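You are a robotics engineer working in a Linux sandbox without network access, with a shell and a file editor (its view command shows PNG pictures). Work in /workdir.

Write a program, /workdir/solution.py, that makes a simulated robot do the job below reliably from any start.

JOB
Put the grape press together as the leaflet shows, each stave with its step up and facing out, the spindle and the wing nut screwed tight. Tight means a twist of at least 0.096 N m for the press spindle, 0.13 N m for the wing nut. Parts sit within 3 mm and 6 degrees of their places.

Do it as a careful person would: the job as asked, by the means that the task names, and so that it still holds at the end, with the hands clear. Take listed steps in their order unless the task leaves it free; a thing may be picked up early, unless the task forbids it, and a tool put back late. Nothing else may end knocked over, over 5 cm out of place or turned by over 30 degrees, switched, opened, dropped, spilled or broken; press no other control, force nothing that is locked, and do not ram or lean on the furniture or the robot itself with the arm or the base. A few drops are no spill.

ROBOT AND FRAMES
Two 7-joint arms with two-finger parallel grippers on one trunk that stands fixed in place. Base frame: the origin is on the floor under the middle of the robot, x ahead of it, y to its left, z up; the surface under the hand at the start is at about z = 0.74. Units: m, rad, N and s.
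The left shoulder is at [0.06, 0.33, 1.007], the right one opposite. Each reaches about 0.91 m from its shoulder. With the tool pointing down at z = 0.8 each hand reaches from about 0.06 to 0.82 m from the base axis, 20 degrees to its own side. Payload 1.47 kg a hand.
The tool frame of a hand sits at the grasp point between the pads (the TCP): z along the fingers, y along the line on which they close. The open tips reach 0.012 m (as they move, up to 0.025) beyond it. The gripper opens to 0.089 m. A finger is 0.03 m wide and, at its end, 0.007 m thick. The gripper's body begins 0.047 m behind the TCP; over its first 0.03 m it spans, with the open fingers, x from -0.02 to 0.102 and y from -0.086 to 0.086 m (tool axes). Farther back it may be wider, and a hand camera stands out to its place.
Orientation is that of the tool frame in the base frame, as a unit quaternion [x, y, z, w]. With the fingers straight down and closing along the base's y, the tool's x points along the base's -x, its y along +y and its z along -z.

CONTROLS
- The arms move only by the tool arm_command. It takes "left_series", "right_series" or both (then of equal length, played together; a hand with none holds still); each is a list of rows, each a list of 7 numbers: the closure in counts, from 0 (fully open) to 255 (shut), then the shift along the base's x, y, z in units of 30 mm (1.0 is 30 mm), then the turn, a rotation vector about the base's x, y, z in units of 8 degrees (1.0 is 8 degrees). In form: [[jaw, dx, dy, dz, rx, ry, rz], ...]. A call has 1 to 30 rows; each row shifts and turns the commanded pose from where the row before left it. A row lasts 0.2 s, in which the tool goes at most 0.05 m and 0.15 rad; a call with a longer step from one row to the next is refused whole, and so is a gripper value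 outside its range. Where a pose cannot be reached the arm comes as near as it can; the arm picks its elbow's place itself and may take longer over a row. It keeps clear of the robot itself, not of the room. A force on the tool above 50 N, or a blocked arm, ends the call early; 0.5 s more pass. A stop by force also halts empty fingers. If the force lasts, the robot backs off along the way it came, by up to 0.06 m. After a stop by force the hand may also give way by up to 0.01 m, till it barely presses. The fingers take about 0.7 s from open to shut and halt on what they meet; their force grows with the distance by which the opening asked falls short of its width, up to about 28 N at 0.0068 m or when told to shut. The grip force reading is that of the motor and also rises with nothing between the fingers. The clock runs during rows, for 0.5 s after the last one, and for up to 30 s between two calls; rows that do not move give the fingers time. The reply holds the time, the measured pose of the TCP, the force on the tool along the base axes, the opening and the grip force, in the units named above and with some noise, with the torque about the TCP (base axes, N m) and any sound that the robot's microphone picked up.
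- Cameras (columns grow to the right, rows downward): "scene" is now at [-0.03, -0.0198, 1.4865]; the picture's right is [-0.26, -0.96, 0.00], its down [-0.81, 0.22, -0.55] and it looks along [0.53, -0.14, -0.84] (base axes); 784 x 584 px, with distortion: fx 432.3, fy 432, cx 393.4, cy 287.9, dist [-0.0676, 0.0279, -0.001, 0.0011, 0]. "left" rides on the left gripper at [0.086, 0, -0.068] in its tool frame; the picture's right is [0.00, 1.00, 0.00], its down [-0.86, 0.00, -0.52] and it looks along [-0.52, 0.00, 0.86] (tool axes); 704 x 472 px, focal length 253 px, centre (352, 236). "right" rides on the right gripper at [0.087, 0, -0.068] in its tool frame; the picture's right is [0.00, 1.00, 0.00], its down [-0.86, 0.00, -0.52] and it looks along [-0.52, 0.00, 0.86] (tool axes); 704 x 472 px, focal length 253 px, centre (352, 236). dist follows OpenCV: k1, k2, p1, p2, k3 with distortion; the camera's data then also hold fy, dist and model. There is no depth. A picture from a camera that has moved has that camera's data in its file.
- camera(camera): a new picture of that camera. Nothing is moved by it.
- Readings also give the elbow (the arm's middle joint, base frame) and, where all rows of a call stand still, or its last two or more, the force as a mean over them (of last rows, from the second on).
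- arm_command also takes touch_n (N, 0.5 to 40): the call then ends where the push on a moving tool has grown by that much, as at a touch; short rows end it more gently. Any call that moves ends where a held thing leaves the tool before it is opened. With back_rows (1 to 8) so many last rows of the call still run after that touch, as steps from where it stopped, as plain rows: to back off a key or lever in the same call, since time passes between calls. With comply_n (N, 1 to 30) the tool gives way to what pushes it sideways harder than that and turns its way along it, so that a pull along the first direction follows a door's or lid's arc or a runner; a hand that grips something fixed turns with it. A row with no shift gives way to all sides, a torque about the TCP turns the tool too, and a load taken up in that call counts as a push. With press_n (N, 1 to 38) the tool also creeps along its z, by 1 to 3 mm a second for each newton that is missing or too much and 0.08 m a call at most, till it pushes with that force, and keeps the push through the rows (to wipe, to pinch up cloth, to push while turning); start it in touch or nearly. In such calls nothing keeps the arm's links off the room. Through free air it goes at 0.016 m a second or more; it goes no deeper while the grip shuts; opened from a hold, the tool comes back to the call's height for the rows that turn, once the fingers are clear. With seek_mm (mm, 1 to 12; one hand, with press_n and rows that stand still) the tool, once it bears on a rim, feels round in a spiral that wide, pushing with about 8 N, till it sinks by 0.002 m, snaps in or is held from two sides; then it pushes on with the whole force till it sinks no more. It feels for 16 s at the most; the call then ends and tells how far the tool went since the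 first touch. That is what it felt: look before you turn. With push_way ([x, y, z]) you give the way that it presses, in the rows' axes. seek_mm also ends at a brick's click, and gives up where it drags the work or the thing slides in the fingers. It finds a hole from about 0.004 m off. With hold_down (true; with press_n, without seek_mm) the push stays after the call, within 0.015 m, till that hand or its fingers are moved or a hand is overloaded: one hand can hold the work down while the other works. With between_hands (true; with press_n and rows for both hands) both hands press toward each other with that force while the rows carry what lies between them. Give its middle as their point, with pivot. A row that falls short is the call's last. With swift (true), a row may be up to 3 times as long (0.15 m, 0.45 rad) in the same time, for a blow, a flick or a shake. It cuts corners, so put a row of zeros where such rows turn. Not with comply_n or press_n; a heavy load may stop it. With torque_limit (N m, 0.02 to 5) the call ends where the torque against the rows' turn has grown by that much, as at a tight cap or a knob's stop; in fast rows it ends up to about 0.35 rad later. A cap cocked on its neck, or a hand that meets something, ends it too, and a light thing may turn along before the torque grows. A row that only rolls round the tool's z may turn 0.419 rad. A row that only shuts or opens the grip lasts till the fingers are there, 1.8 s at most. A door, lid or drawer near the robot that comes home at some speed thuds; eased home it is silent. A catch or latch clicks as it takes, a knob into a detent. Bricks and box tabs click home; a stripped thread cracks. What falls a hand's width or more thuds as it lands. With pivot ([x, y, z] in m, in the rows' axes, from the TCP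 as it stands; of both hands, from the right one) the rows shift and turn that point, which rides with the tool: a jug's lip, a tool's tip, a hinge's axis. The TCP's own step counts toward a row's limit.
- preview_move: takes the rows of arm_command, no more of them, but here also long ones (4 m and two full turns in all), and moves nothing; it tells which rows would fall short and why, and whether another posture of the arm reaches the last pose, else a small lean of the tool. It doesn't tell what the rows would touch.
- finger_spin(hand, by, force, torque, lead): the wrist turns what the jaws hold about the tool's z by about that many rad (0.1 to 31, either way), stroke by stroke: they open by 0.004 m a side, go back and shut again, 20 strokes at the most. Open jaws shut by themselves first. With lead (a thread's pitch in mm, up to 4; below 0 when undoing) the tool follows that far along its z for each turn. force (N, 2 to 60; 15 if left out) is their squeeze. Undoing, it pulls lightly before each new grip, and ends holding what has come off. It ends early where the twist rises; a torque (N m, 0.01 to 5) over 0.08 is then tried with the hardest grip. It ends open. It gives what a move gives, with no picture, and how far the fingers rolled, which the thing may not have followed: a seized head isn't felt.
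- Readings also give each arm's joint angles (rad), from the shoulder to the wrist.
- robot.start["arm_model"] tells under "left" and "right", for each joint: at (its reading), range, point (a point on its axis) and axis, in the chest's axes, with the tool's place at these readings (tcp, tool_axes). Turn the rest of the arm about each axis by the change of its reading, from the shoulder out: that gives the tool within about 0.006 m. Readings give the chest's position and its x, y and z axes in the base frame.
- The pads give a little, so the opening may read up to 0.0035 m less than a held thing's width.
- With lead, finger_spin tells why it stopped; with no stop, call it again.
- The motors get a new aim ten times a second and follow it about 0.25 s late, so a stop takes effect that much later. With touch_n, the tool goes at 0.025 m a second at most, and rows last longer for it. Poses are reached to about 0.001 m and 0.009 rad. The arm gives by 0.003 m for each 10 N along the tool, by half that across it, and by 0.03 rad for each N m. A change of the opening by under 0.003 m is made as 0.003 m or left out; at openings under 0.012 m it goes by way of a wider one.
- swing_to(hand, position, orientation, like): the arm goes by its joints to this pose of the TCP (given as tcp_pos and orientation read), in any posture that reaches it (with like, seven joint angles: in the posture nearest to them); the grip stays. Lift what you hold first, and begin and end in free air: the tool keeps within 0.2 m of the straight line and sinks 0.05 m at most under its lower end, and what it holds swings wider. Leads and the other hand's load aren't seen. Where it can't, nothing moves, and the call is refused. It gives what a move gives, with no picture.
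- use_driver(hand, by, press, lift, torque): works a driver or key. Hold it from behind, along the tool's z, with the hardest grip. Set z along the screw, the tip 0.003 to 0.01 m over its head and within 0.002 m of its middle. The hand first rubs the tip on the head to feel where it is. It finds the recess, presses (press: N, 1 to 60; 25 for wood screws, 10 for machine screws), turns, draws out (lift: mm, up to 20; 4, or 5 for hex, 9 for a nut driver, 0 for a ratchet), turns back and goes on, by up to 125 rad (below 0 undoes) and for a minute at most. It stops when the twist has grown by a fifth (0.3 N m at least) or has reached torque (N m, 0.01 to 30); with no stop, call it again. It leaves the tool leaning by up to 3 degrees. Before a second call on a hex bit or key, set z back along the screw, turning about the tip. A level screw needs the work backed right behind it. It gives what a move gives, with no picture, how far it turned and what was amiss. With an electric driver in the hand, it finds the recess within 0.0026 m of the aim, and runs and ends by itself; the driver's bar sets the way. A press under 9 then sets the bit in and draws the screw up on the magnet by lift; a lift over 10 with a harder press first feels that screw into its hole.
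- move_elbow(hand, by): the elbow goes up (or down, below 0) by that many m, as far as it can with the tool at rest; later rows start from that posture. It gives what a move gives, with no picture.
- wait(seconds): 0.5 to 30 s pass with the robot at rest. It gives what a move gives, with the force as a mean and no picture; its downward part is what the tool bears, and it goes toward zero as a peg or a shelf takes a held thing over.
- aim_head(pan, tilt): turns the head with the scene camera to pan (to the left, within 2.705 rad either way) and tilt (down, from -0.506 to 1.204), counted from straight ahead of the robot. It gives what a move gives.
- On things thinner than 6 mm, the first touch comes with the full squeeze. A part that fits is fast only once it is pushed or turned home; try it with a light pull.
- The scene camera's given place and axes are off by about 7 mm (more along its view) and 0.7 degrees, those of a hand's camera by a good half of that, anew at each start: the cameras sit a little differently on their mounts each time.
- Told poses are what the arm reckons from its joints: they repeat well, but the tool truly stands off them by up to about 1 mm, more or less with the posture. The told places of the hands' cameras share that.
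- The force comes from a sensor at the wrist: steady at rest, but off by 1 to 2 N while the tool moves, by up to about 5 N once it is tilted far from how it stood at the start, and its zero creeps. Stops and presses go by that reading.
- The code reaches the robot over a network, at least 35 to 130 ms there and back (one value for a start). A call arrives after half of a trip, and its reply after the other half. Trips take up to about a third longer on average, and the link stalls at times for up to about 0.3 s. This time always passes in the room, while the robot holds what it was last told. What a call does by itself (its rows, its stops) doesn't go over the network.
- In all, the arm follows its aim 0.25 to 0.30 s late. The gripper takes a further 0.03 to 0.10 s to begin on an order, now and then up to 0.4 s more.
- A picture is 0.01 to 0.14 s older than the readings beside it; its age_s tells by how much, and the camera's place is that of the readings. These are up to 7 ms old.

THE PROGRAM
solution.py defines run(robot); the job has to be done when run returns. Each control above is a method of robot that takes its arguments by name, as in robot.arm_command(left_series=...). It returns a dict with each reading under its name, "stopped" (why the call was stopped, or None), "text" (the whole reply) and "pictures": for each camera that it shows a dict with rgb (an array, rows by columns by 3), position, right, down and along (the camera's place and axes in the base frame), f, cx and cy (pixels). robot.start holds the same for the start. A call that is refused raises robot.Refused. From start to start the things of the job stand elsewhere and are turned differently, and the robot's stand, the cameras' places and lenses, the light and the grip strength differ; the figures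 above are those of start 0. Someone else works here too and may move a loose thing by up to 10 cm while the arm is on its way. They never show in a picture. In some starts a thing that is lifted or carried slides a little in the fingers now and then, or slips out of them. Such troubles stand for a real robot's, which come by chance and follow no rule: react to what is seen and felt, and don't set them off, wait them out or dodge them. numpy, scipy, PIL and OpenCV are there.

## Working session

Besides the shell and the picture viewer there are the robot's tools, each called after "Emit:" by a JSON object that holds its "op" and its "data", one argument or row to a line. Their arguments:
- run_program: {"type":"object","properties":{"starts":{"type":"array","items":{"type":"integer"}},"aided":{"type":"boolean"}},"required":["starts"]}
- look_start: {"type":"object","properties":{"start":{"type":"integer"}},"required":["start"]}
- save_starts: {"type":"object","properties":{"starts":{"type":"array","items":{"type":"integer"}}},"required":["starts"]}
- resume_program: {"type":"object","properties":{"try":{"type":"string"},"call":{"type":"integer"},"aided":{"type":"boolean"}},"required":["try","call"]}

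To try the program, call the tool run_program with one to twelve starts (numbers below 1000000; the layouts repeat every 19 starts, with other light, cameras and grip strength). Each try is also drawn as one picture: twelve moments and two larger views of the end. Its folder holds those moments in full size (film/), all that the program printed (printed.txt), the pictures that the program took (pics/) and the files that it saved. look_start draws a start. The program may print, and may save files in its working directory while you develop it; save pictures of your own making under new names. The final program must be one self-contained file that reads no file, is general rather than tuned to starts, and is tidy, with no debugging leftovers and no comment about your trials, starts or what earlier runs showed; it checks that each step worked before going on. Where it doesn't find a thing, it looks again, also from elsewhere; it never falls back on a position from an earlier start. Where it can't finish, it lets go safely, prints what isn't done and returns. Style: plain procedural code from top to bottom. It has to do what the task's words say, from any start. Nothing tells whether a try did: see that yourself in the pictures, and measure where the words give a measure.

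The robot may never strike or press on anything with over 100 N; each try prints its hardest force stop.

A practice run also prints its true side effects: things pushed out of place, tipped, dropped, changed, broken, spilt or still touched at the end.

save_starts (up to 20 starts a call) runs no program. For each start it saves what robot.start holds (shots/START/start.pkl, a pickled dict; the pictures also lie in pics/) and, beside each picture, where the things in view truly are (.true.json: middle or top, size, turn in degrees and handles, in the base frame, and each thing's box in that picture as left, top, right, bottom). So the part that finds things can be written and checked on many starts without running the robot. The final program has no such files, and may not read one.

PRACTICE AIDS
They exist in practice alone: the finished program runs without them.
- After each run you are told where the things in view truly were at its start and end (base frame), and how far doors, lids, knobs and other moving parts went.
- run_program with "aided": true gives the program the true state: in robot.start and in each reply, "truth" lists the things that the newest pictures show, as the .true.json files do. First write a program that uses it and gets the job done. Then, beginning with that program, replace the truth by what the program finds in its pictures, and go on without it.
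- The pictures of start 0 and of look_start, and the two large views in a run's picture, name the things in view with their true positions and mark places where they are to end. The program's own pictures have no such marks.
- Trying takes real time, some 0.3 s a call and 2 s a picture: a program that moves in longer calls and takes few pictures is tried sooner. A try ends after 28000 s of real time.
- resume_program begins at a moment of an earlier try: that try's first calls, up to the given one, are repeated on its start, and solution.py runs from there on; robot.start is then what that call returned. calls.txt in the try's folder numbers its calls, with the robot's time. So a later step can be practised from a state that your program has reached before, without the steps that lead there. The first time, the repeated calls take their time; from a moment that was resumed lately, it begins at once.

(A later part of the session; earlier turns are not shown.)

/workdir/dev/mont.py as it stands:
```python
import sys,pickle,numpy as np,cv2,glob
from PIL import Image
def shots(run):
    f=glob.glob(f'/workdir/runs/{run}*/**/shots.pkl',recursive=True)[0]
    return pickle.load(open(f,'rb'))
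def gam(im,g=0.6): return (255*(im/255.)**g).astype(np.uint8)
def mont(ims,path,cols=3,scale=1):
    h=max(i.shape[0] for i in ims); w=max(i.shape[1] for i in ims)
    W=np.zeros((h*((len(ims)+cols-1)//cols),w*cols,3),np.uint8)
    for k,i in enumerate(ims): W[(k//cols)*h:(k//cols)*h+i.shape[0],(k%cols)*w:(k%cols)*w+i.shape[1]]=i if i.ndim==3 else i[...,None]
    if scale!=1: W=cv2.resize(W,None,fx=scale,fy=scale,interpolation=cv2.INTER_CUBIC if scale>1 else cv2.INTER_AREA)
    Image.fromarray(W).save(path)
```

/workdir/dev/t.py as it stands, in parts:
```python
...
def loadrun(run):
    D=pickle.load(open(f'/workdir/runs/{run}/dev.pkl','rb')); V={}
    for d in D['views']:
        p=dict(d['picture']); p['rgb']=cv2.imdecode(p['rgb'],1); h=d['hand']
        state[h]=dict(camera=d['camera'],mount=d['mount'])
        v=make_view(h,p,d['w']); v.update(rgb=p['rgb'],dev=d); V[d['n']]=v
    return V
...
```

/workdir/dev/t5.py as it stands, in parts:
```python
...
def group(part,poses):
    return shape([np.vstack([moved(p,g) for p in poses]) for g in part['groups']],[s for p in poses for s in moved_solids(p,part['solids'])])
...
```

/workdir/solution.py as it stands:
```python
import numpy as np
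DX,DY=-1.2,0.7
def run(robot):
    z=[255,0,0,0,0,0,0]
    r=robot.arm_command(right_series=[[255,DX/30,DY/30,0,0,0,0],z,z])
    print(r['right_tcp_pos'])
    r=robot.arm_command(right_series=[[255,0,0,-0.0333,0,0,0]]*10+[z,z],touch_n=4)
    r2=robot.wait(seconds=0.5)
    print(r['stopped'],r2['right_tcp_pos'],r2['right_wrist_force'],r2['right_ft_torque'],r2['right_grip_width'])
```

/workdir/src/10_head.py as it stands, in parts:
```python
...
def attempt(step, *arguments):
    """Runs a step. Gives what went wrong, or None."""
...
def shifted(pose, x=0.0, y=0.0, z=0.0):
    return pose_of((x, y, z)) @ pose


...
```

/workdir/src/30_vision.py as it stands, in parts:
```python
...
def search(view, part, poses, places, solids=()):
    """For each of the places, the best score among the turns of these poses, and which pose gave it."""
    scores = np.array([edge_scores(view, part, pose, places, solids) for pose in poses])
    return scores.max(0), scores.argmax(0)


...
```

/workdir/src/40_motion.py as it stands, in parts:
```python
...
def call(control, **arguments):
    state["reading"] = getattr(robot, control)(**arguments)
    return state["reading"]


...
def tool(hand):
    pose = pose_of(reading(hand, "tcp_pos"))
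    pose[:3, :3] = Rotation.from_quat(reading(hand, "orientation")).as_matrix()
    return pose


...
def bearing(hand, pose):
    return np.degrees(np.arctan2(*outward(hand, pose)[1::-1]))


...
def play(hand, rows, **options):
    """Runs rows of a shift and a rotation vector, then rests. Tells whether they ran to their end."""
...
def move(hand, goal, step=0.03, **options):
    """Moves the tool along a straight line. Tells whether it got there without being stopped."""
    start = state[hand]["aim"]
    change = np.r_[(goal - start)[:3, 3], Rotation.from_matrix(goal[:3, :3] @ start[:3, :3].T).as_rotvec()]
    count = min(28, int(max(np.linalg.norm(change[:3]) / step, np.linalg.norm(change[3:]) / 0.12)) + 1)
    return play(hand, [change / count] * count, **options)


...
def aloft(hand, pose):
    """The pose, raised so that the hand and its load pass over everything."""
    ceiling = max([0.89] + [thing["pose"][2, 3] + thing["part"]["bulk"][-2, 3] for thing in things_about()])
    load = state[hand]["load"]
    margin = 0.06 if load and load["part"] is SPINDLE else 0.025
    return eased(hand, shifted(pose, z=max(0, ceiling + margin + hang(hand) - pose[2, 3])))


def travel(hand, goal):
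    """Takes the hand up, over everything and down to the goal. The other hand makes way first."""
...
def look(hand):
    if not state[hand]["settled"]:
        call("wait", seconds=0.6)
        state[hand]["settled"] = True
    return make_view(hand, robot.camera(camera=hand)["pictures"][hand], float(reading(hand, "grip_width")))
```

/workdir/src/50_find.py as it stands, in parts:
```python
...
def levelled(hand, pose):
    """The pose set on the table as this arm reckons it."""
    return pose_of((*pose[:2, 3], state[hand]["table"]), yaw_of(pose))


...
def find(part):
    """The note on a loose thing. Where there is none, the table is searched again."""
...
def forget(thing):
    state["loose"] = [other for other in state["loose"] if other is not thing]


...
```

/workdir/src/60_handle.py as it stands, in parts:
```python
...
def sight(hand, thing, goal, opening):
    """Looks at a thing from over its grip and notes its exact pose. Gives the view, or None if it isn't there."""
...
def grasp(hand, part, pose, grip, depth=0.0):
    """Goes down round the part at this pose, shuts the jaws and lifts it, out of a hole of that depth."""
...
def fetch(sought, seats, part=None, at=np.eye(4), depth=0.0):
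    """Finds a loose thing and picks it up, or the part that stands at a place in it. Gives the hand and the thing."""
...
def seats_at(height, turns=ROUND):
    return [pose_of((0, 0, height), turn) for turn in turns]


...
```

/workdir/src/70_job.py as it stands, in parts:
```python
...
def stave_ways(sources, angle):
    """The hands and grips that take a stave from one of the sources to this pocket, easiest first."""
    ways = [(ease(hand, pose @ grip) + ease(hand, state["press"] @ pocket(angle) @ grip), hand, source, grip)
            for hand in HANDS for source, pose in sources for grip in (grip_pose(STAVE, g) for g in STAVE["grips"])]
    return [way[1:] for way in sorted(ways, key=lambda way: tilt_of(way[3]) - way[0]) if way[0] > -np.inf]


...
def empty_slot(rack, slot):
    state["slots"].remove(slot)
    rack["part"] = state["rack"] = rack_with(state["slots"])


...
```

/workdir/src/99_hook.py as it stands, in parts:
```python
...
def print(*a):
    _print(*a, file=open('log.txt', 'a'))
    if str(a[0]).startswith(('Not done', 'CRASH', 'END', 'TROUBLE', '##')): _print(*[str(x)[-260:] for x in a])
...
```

```bash
cd /workdir; grep -B14 -A6 "TROUBLE c555" runs/035_start166/log.txt | cut -c1-170; grep -B16 -A3 "TROUBLE c258" runs/035_start171/log.txt | cut -c1-170;  grep -B10 -A22 "TROUBLE c489" runs/035_start174/log.txt | cut -c1-170; python3 - <<'E'
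exec(open('/workdir/dev/t.py').read())
for r in ('035_start166','035_start171'):
    V=loadrun(r); print(r,[(n,V[n]['hand'][0],V[n]['dev']['who']) for n in V if (n>545 and n<590 and '166' in r) or (250<n<275 and '171' in r)])
E
```

```text
 c544 1016 l stave_from_rack/confirm [430.7 -25.2 943.2|-152.7 t0.1] F[0.3, -0.1, 1.0] T[0.02, 0.04, -0.01] w22.0 
   FIT v545 confirm/see_press press [466.9 -90.8 740.5|-2.6 t0.0] q0.68 moved [-0.4 0.2 -0.6|0.2 t0.0]
   FIT v545 stands_at/refit stave [430.9 -26.0 781.0|118.2 t0.0] q0.84 moved [0.1 0.6 0.1|0.6 t0.0]
STEP 15 the top hoop  call 545 cpu 38
 c546 1019 l travel/swing [267.3 98.1 939.7|-45.6 t0.1] F[0.5, -0.2, 1.0] T[0.03, 0.07, -0.02] w22.0 
 c547 1022 l sight/travel [267.2 97.8 849.4|-45.7 t0.1] F[0.2, 0.0, 1.1] T[0.0, 0.01, -0.02] w22.0 
 c548 1023 l sight/set_jaws [267.2 97.8 849.4|-45.7 t0.1] F[0.2, 0.0, 1.2] T[0.01, 0.02, -0.02] w24.8 
   FIT v549 sight/refit top hoop [323.4 152.2 740.9|0.3 t0.0] q0.74 moved [0.1 -0.5 -0.1|0.9 t0.0]
 c550 1025 l fetch/grasp [267.7 96.5 814.4|-44.9 t0.1] F[0.8, 0.2, 1.2] T[-0.02, 0.11, -0.02] w24.8 
 c551 1027 l fetch/grasp [268.3 96.1 784.4|-44.9 t0.1] F[1.0, 0.0, 1.2] T[-0.01, 0.14, -0.01] w24.8 
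 c552 1029 l fetch/grasp [268.3 95.8 774.1|-44.9 t0.1] F[0.4, 0.5, 1.1] T[-0.07, 0.05, -0.01] w24.8 
 c553 1030 l grasp/set_jaws [268.2 96.0 774.1|-45.0 t0.1] F[0.7, -0.3, 1.0] T[-0.03, 0.08, -0.03] w4.0 
 c554 1032 l grasp/rise [268.0 96.3 794.9|-44.9 t0.3] F[0.4, 0.2, -1.1] T[-0.17, 0.17, -0.02] w4.4 
 c555 1034 l bring/travel [268.2 96.6 953.7|-44.9 t0.3] F[0.6, 0.0, 0.7] T[0.0, 0.07, -0.01] w0.0 ['stopped in row 8 (left hand): the held thing left the tool; the comman
TROUBLE c555 the top hoop slipped out of the fingers [268.2 96.6 953.7|-44.9 t0.3]
 c556 1035 l let_go/set_jaws [268.2 96.5 953.6|-44.9 t0.3] F[0.5, -0.1, 0.6] T[0.01, 0.07, -0.01] w10.0 
 c557 1037 l let_go/rise [268.0 96.3 978.5|-44.9 t0.3] F[0.4, 0.1, 0.8] T[-0.01, 0.05, -0.02] w10.0 
STEP 15 the top hoop  call 557 cpu 38
 c558 1038 l travel/swing [268.4 96.4 939.9|-44.9 t0.2] F[0.6, -0.1, 1.0] T[0.01, 0.08, -0.02] w10.0 
 c559 1040 l sight/travel [267.9 96.5 849.4|-44.9 t0.3] F[0.3, 0.1, 0.5] T[-0.01, 0.03, -0.01] w10.0 
 c560 1042 l sight/set_jaws [267.8 96.5 849.4|-44.9 t0.3] F[0.4, 0.1, 0.5] T[-0.01, 0.05, -0.01] w24.0 
   FIT v246 confirm/see_press press [510.6 -190.3 739.5|-0.3 t0.0] q0.83 moved [-0.1 -0.3 -0.2|0.1 t0.0]
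   FIT v246 stands_at/refit stave [548.1 -126.7 779.8|60.0 t0.0] q0.81 moved [0.1 -0.1 0.1|0.3 t0.0]
STEP 09 the back staves 90 call 246 cpu 34
 c247 486 r travel/swing [300.0 -460.0 1100.4|-0.2 t0.3] F[-0.3, -0.1, -0.4] T[0.02, -0.06, 0.02] w22.0 
 c248 488 l travel/swing [537.4 177.1 939.2|-92.4 t0.3] F[0.2, 0.0, -0.1] T[0.0, 0.01, 0.0] w88.7 
 c249 489 l sight/travel [537.5 177.1 910.2|-92.3 t0.0] F[0.2, 0.1, -0.5] T[-0.01, 0.03, 0.0] w88.7 
 c250 491 l sight/set_jaws [537.5 177.1 910.3|-92.3 t0.2] F[0.1, 0.1, -0.5] T[-0.02, 0.02, 0.0] w25.6 
   FIT v251 sight/refit stave rack [565.1 101.9 740.4|177.8 t0.0] q0.91 moved [0.3 -0.7 -0.2|0.1 t0.0]
   FIT v251 stands_at/refit stave [537.7 178.0 745.8|178.6 t0.0] q0.92 moved [0.2 -0.0 0.0|0.8 t0.0]
 c252 493 l stave_from_rack/grasp [537.9 178.0 875.3|-92.3 t0.0] F[0.3, 0.1, -0.3] T[-0.02, 0.04, 0.0] w25.6 
 c253 496 l stave_from_rack/grasp [537.8 177.8 845.0|-92.3 t0.0] F[-0.1, -0.1, -0.2] T[0.02, -0.02, -0.01] w25.6 
 c254 498 l stave_from_rack/grasp [537.6 178.1 834.8|-92.3 t0.0] F[0.1, 0.1, -0.3] T[0.0, 0.02, -0.01] w25.6 
 c255 499 l grasp/set_jaws [537.6 178.1 835.0|-92.3 t0.2] F[0.1, 0.2, -0.1] T[-0.02, 0.01, 0.0] w12.0 
 c256 501 l grasp/rise [537.7 177.8 875.8|-92.3 t0.2] F[0.0, -0.2, -0.7] T[0.03, -0.01, 0.0] w12.0 
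 c257 503 l stand_stave/travel [538.0 177.8 1009.2|-92.3 t0.2] F[0.4, 0.2, -0.8] T[-0.03, 0.07, 0.0] w12.0 
 c258 505 l travel/swing [527.3 -63.2 1012.6|-163.8 t0.5] F[-2.4, -3.8, -1.5] T[0.41, -0.2, 0.02] w0.0 ['heard: thud', 'stopped (left hand): the held thing left the tool;
TROUBLE c258 the stave slipped out of the fingers [527.3 -63.2 1012.6|-163.8 t0.5]
 c259 507 l let_go/set_jaws [531.7 -55.9 1014.1|-162.6 t0.5] F[0.2, -0.2, -0.6] T[0.04, 0.02, 0.0] w10.1 
 c260 508 l let_go/rise [531.9 -55.7 1038.2|-162.6 t0.5] F[0.5, 0.1, -0.7] T[-0.01, 0.07, 0.0] w10.1 
 c261 510 l free_hand/confirm [532.3 -55.9 1088.5|-162.6 t0.5] F[0.2, 0.1, -0.4] T[-0.02, 0.04, 0.01] w10.1 
STEP 17 the pressing plate  call 480 cpu 44
 c481 918 r sight/travel [494.3 -40.3 975.5|61.5 t0.1] F[-0.3, -0.1, 0.0] T[0.02, -0.06, 0.0] w24.8 
 c482 920 r travel/swing [350.9 -252.3 975.3|90.2 t0.2] F[-0.2, -0.2, 0.1] T[0.02, -0.05, 0.0] w24.8 
 c483 922 r sight/travel [351.3 -251.6 877.0|90.2 t0.2] F[-0.2, -0.2, -0.1] T[0.03, -0.06, 0.0] w24.8 
 c484 924 r sight/set_jaws [351.3 -251.6 877.0|90.2 t0.2] F[-0.2, -0.1, 0.0] T[0.03, -0.06, -0.01] w56.0 
   FIT v485 sight/refit pressing plate [350.9 -251.4 739.2|1.1 t0.0] q0.90 moved [0.5 -0.3 -0.1|1.0 t0.0]
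 c486 926 r fetch/grasp [350.7 -251.4 841.9|91.1 t0.2] F[-0.2, -0.1, 0.1] T[0.01, -0.05, 0.0] w56.0 
 c487 928 r fetch/grasp [350.4 -251.4 811.9|91.1 t0.2] F[-0.3, -0.2, 0.4] T[0.02, -0.06, 0.0] w56.0 
 c488 930 r fetch/grasp [350.8 -251.5 802.2|91.1 t0.2] F[-0.5, 0.0, 0.3] T[-0.01, -0.1, 0.0] w56.0 
 c489 931 r grasp/set_jaws [350.8 -251.5 802.2|91.1 t0.2] F[-0.4, 0.1, 0.2] T[-0.02, -0.08, 0.0] w0.0 
TROUBLE c489 the pressing plate isn't between the fingers
 c490 933 r let_go/set_jaws [350.8 -251.5 802.3|91.1 t0.2] F[-0.6, 0.0, 0.3] T[-0.01, -0.1, -0.01] w9.9 
 c491 934 r let_go/rise [350.7 -251.4 826.8|91.1 t0.2] F[-0.3, -0.1, 0.0] T[0.01, -0.08, -0.01] w9.9 
STEP 17 the pressing plate  call 491 cpu 44
 c492 937 r sight/travel [350.7 -251.0 975.4|91.1 t0.0] F[-0.2, -0.3, 0.1] T[0.04, -0.05, 0.0] w9.9 
 c493 937 r travel/swing [350.6 -251.1 975.2|91.1 t0.0] F[-0.1, -0.2, 0.2] T[0.03, -0.04, -0.01] w9.9 
 c494 940 r sight/travel [351.1 -251.1 876.8|91.1 t0.0] F[-0.2, -0.2, 0.2] T[0.03, -0.05, 0.0] w9.9 
 c495 941 r sight/set_jaws [351.1 -251.1 876.9|91.1 t0.0] F[-0.3, -0.3, 0.2] T[0.05, -0.06, -0.01] w56.4 
   FIT v496 sight/refit pressing plate [356.7 -257.1 739.2|1.0 t0.0] q0.14 moved [-0.3 -0.8 -0.1|-0.0 t0.0]
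   FIT v496 candidates/refit pressing plate [409.0 -302.0 739.2|1.6 t0.0] q0.91 moved [0.1 0.4 -0.1|1.6 t0.0]
   FIT v496 candidates/refit pressing plate [396.4 -276.9 739.3|0.0 t0.0] q0.35 moved [0.5 -0.5 0.0|0.0 t0.0]
   FIT v496 candidates/refit pressing plate [255.3 -161.7 739.2|0.5 t0.0] q0.23 moved [0.4 -0.3 -0.1|0.5 t0.0]
 c497 944 r sight/travel [350.4 -251.6 976.5|91.1 t0.0] F[-0.3, 0.0, 0.0] T[0.01, -0.06, -0.01] w56.4 
 c498 944 r travel/swing [409.6 -302.5 975.7|91.8 t0.2] F[-0.2, -0.5, -0.1] T[0.06, -0.05, -0.01] w56.4 
 c499 947 r sight/travel [409.1 -302.1 876.7|91.8 t0.0] F[-0.5, 0.0, 0.2] T[0.01, -0.1, 0.0] w56.4 
 c500 948 r sight/set_jaws [409.1 -302.1 876.8|91.8 t0.0] F[-0.5, -0.1, 0.2] T[0.01, -0.09, 0.01] w56.4 
   FIT v501 sight/refit pressing plate [409.3 -301.9 739.1|3.0 t0.0] q0.85 moved [0.3 0.1 -0.2|1.5 t0.0]
 c502 950 r fetch/grasp [409.1 -301.9 841.7|93.2 t0.1] F[-0.2, -0.3, 0.0] T[0.03, -0.05, 0.0] w56.4 
 c503 952 r fetch/grasp [409.1 -301.8 811.9|93.2 t0.1] F[-0.2, 0.0, 0.3] T[-0.01, -0.05, 0.0] w56.4 
 c504 954 r fetch/grasp [409.1 -302.0 801.7|93.2 t0.3] F[-0.2, -0.2, 0.3] T[0.02, -0.06, -0.01] w56.4 
 c505 956 r grasp/set_jaws [409.1 -302.1 801.7|93.2 t0.1] F[-0.1, -0.4, 0.4] T[0.06, -0.13, 0.0] w37.9 
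 c506 957 r grasp/rise [409.4 -302.3 822.0|93.2 t0.1] F[-0.2, -0.3, -1.5] T[0.05, -0.05, -0.01] w37.9 
 c507 960 r bring/travel [409.6 -301.9 1018.4|93.2 t0.2] F[-0.5, -0.1, -1.4] T[0.01, -0.1, -0.01] w37.9 
035_start166 [(549, 'l', 'sight/look'), (561, 'l', 'sight/look'), (565, 'l', 'overviews/look'), (568, 'l', 'overviews/look'), (571, 'l', 'overviews/look'), (574, 'l', 'overviews/look'), (578, 'r', 'overviews/look'), (581, 'r', 'overviews/look'), (584, 'r', 'overviews/look'), (587, 'r', 'overviews/look')]
035_start171 [(251, 'l', 'sight/look'), (262, 'l', 'confirm/look'), (265, 'l', 'look_over/look'), (268, 'l', 'look_over/look'), (272, 'l', 'sight/look')]
```

```bash
cd /workdir; python3 - <<'E'
exec(open('/workdir/dev/t.py').read())
A=loadrun('035_start166'); B=loadrun('035_start171')
ims=[gam(v['rgb'],0.7) for v in (A[561],A[571],B[262],B[268])]
cv2.imwrite('/workdir/pics/m.png',np.vstack([np.hstack(ims[:2]),np.hstack(ims[2:])])[...,::-1])
E
```

```text
(no output)
```

View /workdir/pics/m.png

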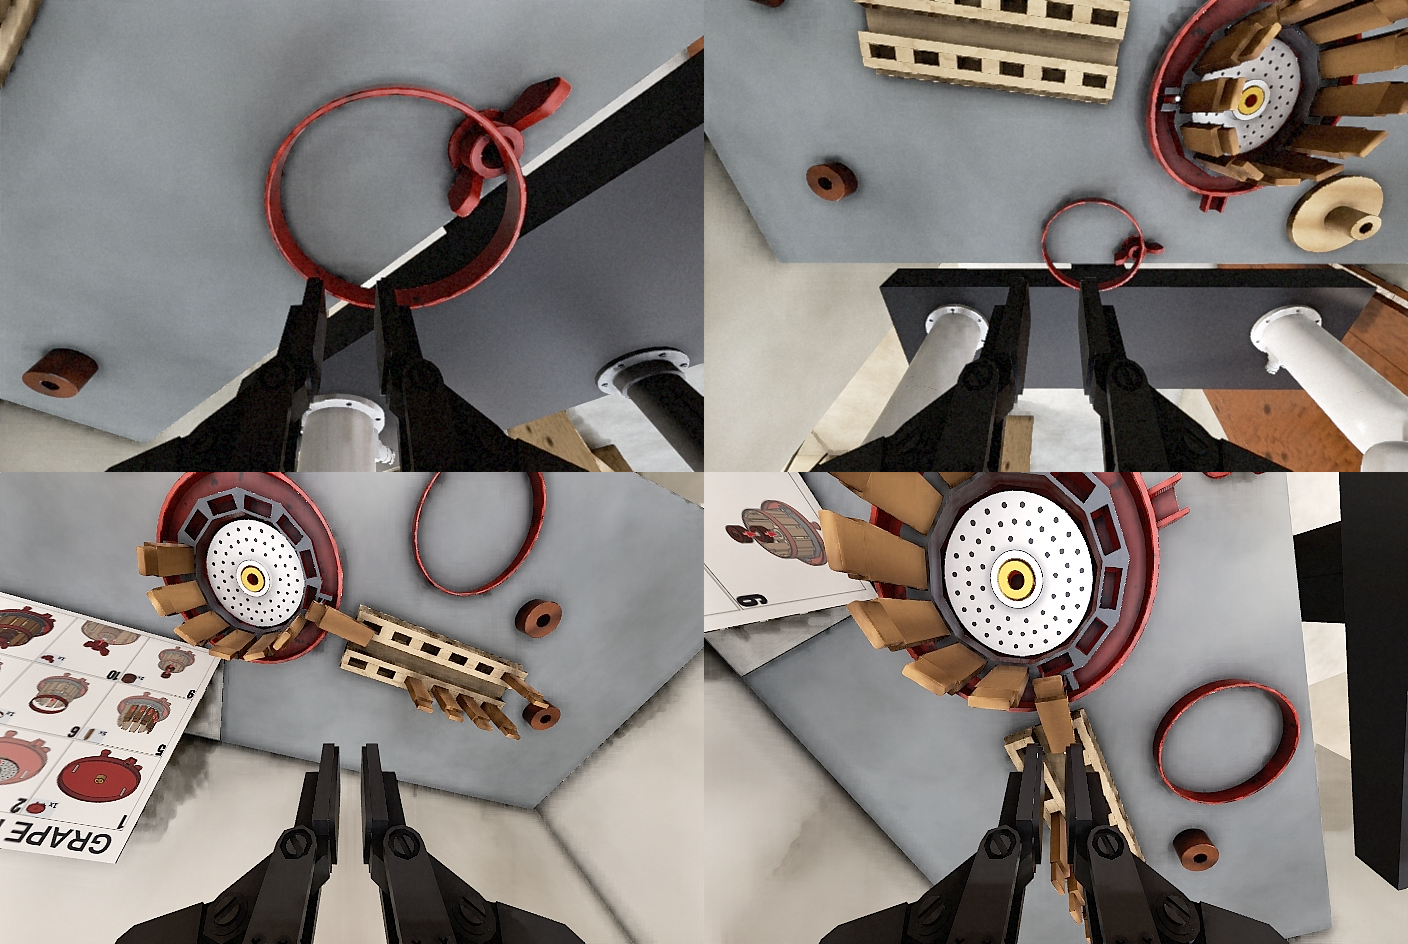

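```bash
cd /workdir; grep -H "slipped" runs/0{1[3-9],2[0-2],25,27,30,31,34,35}_*/log.txt runs/0{1[3-9],2[0-2]}_*/printed.txt 2>/dev/null | grep -v "Not done" | cut -c1-150 | sort -u; ls -d runs/0{1[3-9],2[0-2],25,27,30,31,35}_* | wc -l; grep -H "TROUBLE" runs/0{27,30,31,35}_*/log.txt | cut -c6-130
```

```text
runs/020_start57/log.txt:TROUBLE c567 the spindle slipped out of the fingers
runs/020_start57/printed.txt:TROUBLE c567 the spindle slipped out of the fingers
runs/021_start81/log.txt:TROUBLE c400 the spindle slipped out of the fingers [462.6 -140.8 1013.9|-15.1 t0.1]
runs/021_start81/printed.txt:TROUBLE c400 the spindle slipped out of the fingers [462.6 -140.8 1013.9|-15.1 t0.1]
runs/021_start82/log.txt:TROUBLE c389 the spindle slipped out of the fingers [562.7 -39.2 1021.6|-14.9 t0.1]
runs/021_start82/printed.txt:TROUBLE c389 the spindle slipped out of the fingers [562.7 -39.2 1021.6|-14.9 t0.1]
runs/021_start83/log.txt:TROUBLE c886 the wing nut slipped out of the fingers [562.6 -89.8 989.1|-23.5 t0.5]
runs/021_start83/printed.txt:TROUBLE c886 the wing nut slipped out of the fingers [562.6 -89.8 989.1|-23.5 t0.5]
runs/021_start86/log.txt:TROUBLE c425 the spindle slipped out of the fingers [562.2 -38.9 1018.2|-15.4 t0.5]
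runs/021_start86/printed.txt:TROUBLE c425 the spindle slipped out of the fingers [562.2 -38.9 1018.2|-15.4 t0.5]
runs/022_start21/log.txt:TROUBLE c511 the top hoop slipped out of the fingers [420.6 105.0 953.7|-92.9 t0.4]
runs/022_start21/log.txt:TROUBLE c681 the wing nut slipped out of the fingers [398.7 -51.1 911.7|150.2 t0.1]
runs/022_start21/printed.txt:TROUBLE c511 the top hoop slipped out of the fingers [420.6 105.0 953.7|-92.9 t0.4]
runs/022_start21/printed.txt:TROUBLE c681 the wing nut slipped out of the fingers [398.7 -51.1 911.7|150.2 t0.1]
runs/022_start90/log.txt:TROUBLE c454 the spindle slipped out of the fingers [494.2 -203.8 1067.1|142.3 t0.7]
runs/022_start90/printed.txt:TROUBLE c454 the spindle slipped out of the fingers [494.2 -203.8 1067.1|142.3 t0.7]
runs/022_start94/log.txt:TROUBLE c544 the top hoop slipped out of the fingers [377.5 177.1 954.0|-87.6 t0.2]
runs/022_start94/printed.txt:TROUBLE c544 the top hoop slipped out of the fingers [377.5 177.1 954.0|-87.6 t0.2]
runs/025_start100/log.txt:TROUBLE c74 the drain disc slipped out of the fingers [335.0 -630.6 948.6|74.6 t0.1]
runs/027_start123/log.txt:TROUBLE c549 the pressing plate slipped out of the fingers [311.3 -249.3 1018.5|77.1 t0.1]
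runs/027_start123/log.txt:TROUBLE c639 the wing nut slipped out of the fingers [250.2 98.7 963.2|-121.4 t0.3]
runs/027_start124/log.txt:TROUBLE c522 the spindle slipped out of the fingers [562.1 -40.8 1043.8|164.5 t0.6]
runs/027_start127/log.txt:TROUBLE c490 the top hoop slipped out of the fingers [266.7 128.0 955.2|-73.7 t0.4]
runs/030_start135/log.txt:TROUBLE c689 the block slipped out of the fingers [805.0 225.9 887.0|-15.1 t32.1]
runs/030_start137/log.txt:TROUBLE c120 the pocket hoop slipped out of the fingers [426.7 -426.0 921.9|118.7 t0.1]
runs/030_start137/log.txt:TROUBLE c694 the wing nut slipped out of the fingers [272.2 -58.0 793.2|56.6 t0.2]
runs/030_start138/log.txt:TROUBLE c544 the block slipped out of the fingers [431.8 267.4 908.1|-58.3 t21.6]
runs/031_start155/log.txt:TROUBLE c588 the wing nut slipped out of the fingers [299.1 -30.3 793.7|65.8 t0.1]
runs/031_start157/log.txt:TROUBLE c450 the spindle slipped out of the fingers [536.6 -362.3 1056.3|121.7 t0.9]
runs/031_start161/log.txt:TROUBLE c102 the pocket hoop slipped out of the fingers [423.0 -339.5 888.4|121.3 t0.1]
runs/031_start161/log.txt:TROUBLE c468 the top hoop slipped out of the fingers [357.5 188.3 883.2|-90.6 t0.1]
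runs/034_start12/log.txt:## RAISE 0 0 the fallen spindle slipped out of the fingers calls 120 137
runs/034_start12/log.txt:TROUBLE c137 the fallen spindle slipped out of the fingers [575.1 -301.9 889.3|127.0 t0.3]
runs/034_start9/log.txt:TROUBLE c102 the pocket hoop slipped out of the fingers [422.8 -338.8 901.8|121.4 t0.1]
runs/035_start166/log.txt:TROUBLE c555 the top hoop slipped out of the fingers [268.2 96.6 953.7|-44.9 t0.3]
runs/035_start171/log.txt:TROUBLE c258 the stave slipped out of the fingers [527.3 -63.2 1012.6|-163.8 t0.5]
104
027_start120/log.txt:TROUBLE c564 the block isn't between the fingers
027_start121/log.txt:TROUBLE c684 the left arm can't get to [0.4 0.3 1. ]
027_start121/log.txt:TROUBLE c686 the left arm can't get to [0.4 0.3 1. ]
027_start121/log.txt:TROUBLE c688 the left arm can't get to [0.4 0.3 1. ]
027_start121/log.txt:TROUBLE c690 the left arm can't get to [0.4 0.3 1. ]
027_start121/log.txt:TROUBLE c692 the left arm can't get to [0.4 0.3 1. ]
027_start123/log.txt:TROUBLE c548 the right arm was stopped on its way up
027_start123/log.txt:TROUBLE c549 the pressing plate slipped out of the fingers [311.3 -249.3 1018.5|77.1 t0.1]
027_start123/log.txt:TROUBLE c639 the wing nut slipped out of the fingers [250.2 98.7 963.2|-121.4 t0.3]
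027_start123/log.txt:TROUBLE c671 the wing nut wasn't found
027_start123/log.txt:TROUBLE c696 the wing nut wasn't found
027_start123/log.txt:TROUBLE c721 the wing nut wasn't found
027_start123/log.txt:TROUBLE c746 the wing nut wasn't found
027_start124/log.txt:TROUBLE c522 the spindle slipped out of the fingers [562.1 -40.8 1043.8|164.5 t0.6]
027_start124/log.txt:TROUBLE c531 the spindle isn't between the fingers
027_start124/log.txt:TROUBLE c541 the spindle isn't between the fingers
027_start124/log.txt:TROUBLE c551 the spindle isn't between the fingers
027_start124/log.txt:TROUBLE c561 the spindle isn't between the fingers
027_start127/log.txt:TROUBLE c490 the top hoop slipped out of the fingers [266.7 128.0 955.2|-73.7 t0.4]
027_start129/log.txt:TROUBLE c578 the fingers struck something at the block
027_start130/log.txt:TROUBLE c221 the drain disc doesn't go in
030_start133/log.txt:TROUBLE c526 the pressing plate isn't between the fingers
030_start135/log.txt:TROUBLE c78 the drain disc isn't between the fingers
030_start135/log.txt:TROUBLE c689 the block slipped out of the fingers [805.0 225.9 887.0|-15.1 t32.1]
030_start137/log.txt:TROUBLE c120 the pocket hoop slipped out of the fingers [426.7 -426.0 921.9|118.7 t0.1]
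030_start137/log.txt:TROUBLE c694 the wing nut slipped out of the fingers [272.2 -58.0 793.2|56.6 t0.2]
030_start138/log.txt:TROUBLE c544 the block slipped out of the fingers [431.8 267.4 908.1|-58.3 t21.6]
030_start142/log.txt:TROUBLE c708 the wing nut doesn't go in
030_start142/log.txt:TROUBLE c748 the thread of the wing nut didn't catch
030_start147/log.txt:TROUBLE c499 the pressing plate isn't between the fingers
030_start147/log.txt:TROUBLE c716 the wing nut doesn't go in
031_start154/log.txt:TROUBLE c98 the drain disc isn't between the fingers
031_start155/log.txt:TROUBLE c588 the wing nut slipped out of the fingers [299.1 -30.3 793.7|65.8 t0.1]
031_start157/log.txt:TROUBLE c450 the spindle slipped out of the fingers [536.6 -362.3 1056.3|121.7 t0.9]
031_start157/log.txt:TROUBLE c460 the spindle isn't between the fingers
031_start157/log.txt:TROUBLE c471 the spindle isn't between the fingers
031_start157/log.txt:TROUBLE c482 the spindle isn't between the fingers
031_start157/log.txt:TROUBLE c493 the spindle isn't between the fingers
031_start161/log.txt:TROUBLE c102 the pocket hoop slipped out of the fingers [423.0 -339.5 888.4|121.3 t0.1]
031_start161/log.txt:TROUBLE c468 the top hoop slipped out of the fingers [357.5 188.3 883.2|-90.6 t0.1]
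035_start165/log.txt:TROUBLE c457 the thread of the spindle didn't catch
035_start165/log.txt:TROUBLE c475 the spindle isn't between the fingers
035_start165/log.txt:TROUBLE c642 the spindle doesn't go in
035_start165/log.txt:TROUBLE c665 the spindle isn't between the fingers
035_start165/log.txt:TROUBLE c682 the fallen spindle isn't between the fingers
035_start166/log.txt:TROUBLE c555 the top hoop slipped out of the fingers [268.2 96.6 953.7|-44.9 t0.3]
035_start166/log.txt:TROUBLE c587 the top hoop wasn't found
035_start166/log.txt:TROUBLE c612 the top hoop wasn't found
035_start166/log.txt:TROUBLE c637 the top hoop wasn't found
035_start166/log.txt:TROUBLE c662 the top hoop wasn't found
035_start171/log.txt:TROUBLE c258 the stave slipped out of the fingers [527.3 -63.2 1012.6|-163.8 t0.5]
035_start171/log.txt:TROUBLE c268 the stave isn't seen in its seat
035_start171/log.txt:TROUBLE c272 a stave is missing from the rack
035_start171/log.txt:TROUBLE c399 no stave can be brought to its pocket
035_start171/log.txt:TROUBLE c399 no stave can be brought to its pocket
035_start171/log.txt:TROUBLE c399 no stave can be brought to its pocket
035_start171/log.txt:TROUBLE c399 no stave can be brought to its pocket
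035_start171/log.txt:TROUBLE c399 no stave can be brought to its pocket
035_start174/log.txt:TROUBLE c489 the pressing plate isn't between the fingers
```

```bash
cd /workdir
cat > dev/t42.py <<'E'
import re,glob,numpy as np
np.set_printoptions(suppress=True,precision=2)
R=[]
for f in sorted(glob.glob('/workdir/runs/03[015]_*/log.txt')):
    L=open(f).read()
    if 'STEP 16' not in L: continue
    L=L[L.index('STEP 16'):].split('\n')
    try: i=[k for k,l in enumerate(L) if 'SET spindle' in l][0]
    except: continue
    P=lambda l:(np.array(re.search(r'\[([^|]*)\|(\S+)',l).group(1).split(),float),float(re.search(r'\|(\S+)',l).group(1)),np.array(eval(re.search(r'F(\[.*?\])',l).group(1))))
    a=[l for l in L[:i] if 'screw_in_spindle/set_in' in l][-1]; b=L[i+1]
    st=[l for l in L[i:] if 'stroke/turn' in l]; fit=[l for l in L[:i] if 'bring/see_press' in l][-1]
    pa,ya,Fa=P(a); pb,yb,Fb=P(b); c,s=np.cos(np.radians(ya)),np.sin(np.radians(ya)); T=np.array([[c,s],[s,-c]])
    ctr=np.array(re.search(r'\[([^|]*)\|',fit).group(1).split(),float)
    R.append(np.r_[T@(Fb-Fa)[:2],T@(pb-ctr)[:2],pb[2]]); print(f[14:26],ya,R[-1],L[i][-22:])
R=np.array(R); print(R.mean(0),R.std(0))
E
python3 dev/t42.py
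```

```text
030_start133 164.7 [  0.85   0.08   0.08   0.29 898.1 ] ls 4 off [0.5 0.3 0.7]
030_start134 164.9 [ -0.41   0.01  -0.32  -0.02 898.2 ] 4 off [-0.3 -0.   1.2]
030_start135 149.4 [  0.95   2.    -0.41   0.48 897.8 ] 4 off [-0.2  0.5 -0. ]
030_start136 167.5 [ -1.44  -0.5   -0.92  -0.   897.4 ] 4 off [-0.5 -0.   1.3]
030_start137 164.5 [  1.86  -1.14   0.29  -0.08 897.9 ] 4 off [ 0.3 -0.1  1.3]
030_start138 165.1 [ -0.08  -0.29   0.45  -0.64 898.1 ] 4 off [ 0.4 -0.6  0.6]
030_start140 164.9 [  1.43  -1.22  -0.17  -0.26 897.6 ] 4 off [-0.4 -0.2  0.7]
030_start142 164.9 [  0.19  -0.05   0.32   0.02 898.4 ] ls 4 off [ 0. -0.  1.]
030_start143 164.8 [  0.68   1.37  -0.21   0.37 897.8 ] 4 off [-1.   0.4  1.3]
030_start147 164.0 [  1.65  -1.51  -0.07   0.12 896.5 ] 4 off [-0.2  0.1  1.1]
030_start150 164.5 [  1.55  -1.88   0.05   0.19 899.1 ] 4 off [-0.5  0.2  1.1]
030_start151 165.1 [ -0.23  -0.46   0.19  -0.46 900.2 ] 4 off [ 0.3 -0.5  2.8]
031_start152 165.3 [  0.     0.     0.5   -0.85 898.4 ] 4 off [ 0.3 -0.8  0.8]
031_start153 164.9 [  1.74  -1.61  -0.05  -0.19 898.  ] 4 off [-0.3 -0.2  0.5]
031_start154 149.7 [ -0.91  -0.16   0.1    0.17 897.7 ] ls 4 off [0.  0.1 1.1]
031_start155 166.9 [  0.46  -0.21   0.49  -0.11 898.1 ] 4 off [-0.1 -0.1  0.6]
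031_start156 164.9 [  1.65   1.11  -0.38   0.52 897.  ] 4 off [-0.4  0.5  0.8]
031_start158 164.7 [  1.79  -1.42   0.04  -0.22 897.4 ] 4 off [-0.  -0.2  0.5]
031_start159 149.9 [  1.17  -1.37  -0.47  -0.42 898.7 ] 4 off [ 0.1 -0.4  1. ]
031_start160 164.4 [  0.17  -0.15  -0.02   0.32 897.5 ] 4 off [-0.   0.3  0.5]
031_start161 164.6 [  3.98  -2.86   0.88  -0.55 898.3 ] 4 off [ 0.5 -0.5  0.6]
031_start162 164.5 [  2.17  -3.4   -0.5   -0.69 898.  ] 4 off [ 0.4 -0.7  1.4]
031_start163 164.4 [  2.34  -3.15   0.98  -0.58 899.2 ] 4 off [ 0.5 -0.7  1.5]
035_start164 163.3 [  1.85  -1.49   0.73  -0.01 898.3 ] ls 4 off [0.2 0.  0.5]
035_start165 165.2 [  0.07  -0.12  -0.71  -0.74 895.6 ] 4 off [-1.1 -0.7 -1.4]
035_start167 163.8 [  1.6   -2.03  -0.15  -0.16 898.7 ] 4 off [-0.  -0.2  0.9]
035_start168 150.0 [  1.2   -0.92  -0.47   0.39 898.5 ] 4 off [-0.1  0.4  1.1]
035_start169 164.4 [ -1.54  -0.3   -0.65   0.28 898.6 ] 4 off [-0.4  0.2  0.9]
035_start170 164.7 [  0.41  -1.15   0.01   0.41 897.6 ] 4 off [-0.   0.4  1.1]
035_start172 164.5 [ -1.29   1.71  -1.52   0.52 897.8 ] 4 off [-1.3  0.5  1.7]
035_start173 149.6 [  1.42  -0.14  -0.39   0.92 898.7 ] 4 off [-0.3  0.9  1.5]
035_start174 166.8 [  0.12   0.07   0.98  -0.64 897.4 ] 4 off [ 0.3 -0.6  1.1]
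035_start175 164.8 [  2.2   -1.43   0.41  -0.01 898.1 ] 4 off [ 0.3 -0.   1.3]
[  0.84  -0.69  -0.03  -0.05 898.02] [1.2  1.24 0.54 0.43 0.8 ]
```

```bash
cd /workdir; cat > dev/x_fall3.py <<'E'

def round_views(hand, place):
    views = []
    for turn in (-110, 0, 110):
        travel(hand, aloft(hand, aim(place[:3, 3], bearing(hand, place) + turn)))
        views.append(look(hand))
    return views

def drop(hand, rng, name, far):
    start = aloft(hand, state[hand]['aim']); start = shifted(start, z=0.0)
    if name in ('wing nut', 'block', 'pressing plate'): start = shifted(start, z=0.03)
    move(hand, start)
    way = (state['press'] - start)[:3, 3] * [1, 1, 0] + [rng.uniform(0, 0.08), 0, 0]
    room = max(0, np.linalg.norm(way) - 0.17)
    n = int(rng.uniform(0.1, 1) * room / 0.03) if far else 0
    row = list(way / np.linalg.norm(way) * (1 if far else 0.3)) + [0, 0, rng.uniform(-0.6, 0.6)]
    w = state[hand]['load']['part']['width']; state[hand]['load'] = None
    j = int(255 * (1 - (w + 0.006) / FULL_OPENING))
    call('arm_command', **{hand + '_series': [[255] + row] * n + [[j] + row] * 3 + [[j] + [0] * 6] * 8})
    state[hand].update(aim=tool(hand), jaw=0); play(hand, [np.zeros(6)] * 3)
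    place = levelled(hand, tool(hand))
    views = round_views(hand, place)
    print('## DROP', name, hand, [v['n'] for v in views], (place[:2, 3] * 1000).round())
    DEV.setdefault('drops', []).append((name, hand, place, [v['n'] for v in views], pickle.dumps({k: v for k, v in state.items() if k != 'reading'})))

def experiment():
    rng = np.random.default_rng(int(abs(state['press'][0, 3] * 1e7)))
    def one(part):
        if part is STAVE:
            rack = find(state['rack']); ways = stave_ways([(slot, rack['pose'] @ SLOTS[slot]) for slot in state['slots']], 60)
            hand, slot, grip = ways[int(rng.integers(len(ways)))]
            if not sight(hand, rack, rack['pose'] @ SLOTS[slot] @ grip, 0.026): return
            grasp(hand, STAVE, rack['pose'] @ SLOTS[slot], grip, 0.0204); empty_slot(rack, slot)
        elif part is SPINDLE:
            hand, stand = fetch(STAND, seats_at(0.056), SPINDLE, IN_STAND, 0.04); stand['part'] = EMPTY_STAND
        else:
            hand, thing = fetch(part, seats_at(0.12)); forget(thing)
        drop(hand, rng, part['name'], rng.uniform() < (0.9 if part in (STAVE, SPINDLE) else 0.5))
    for part in (NUT, SPINDLE, BLOCK, STAVE, TOP_HOOP):
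        if attempt(one, part):
            for h in HANDS: attempt(free_hand, h)
STEPS[:] = STEPS[:3] + [('experiment', experiment, ())]
E
sed -i 's/(0.9 if part in (STAVE, SPINDLE) else 0.5)/(0.9 if part is STAVE or part is SPINDLE else 0.5)/' dev/x_fall3.py; cat src/*.py dev/x_fall3.py > solution.py
```

```text
(no output)
```

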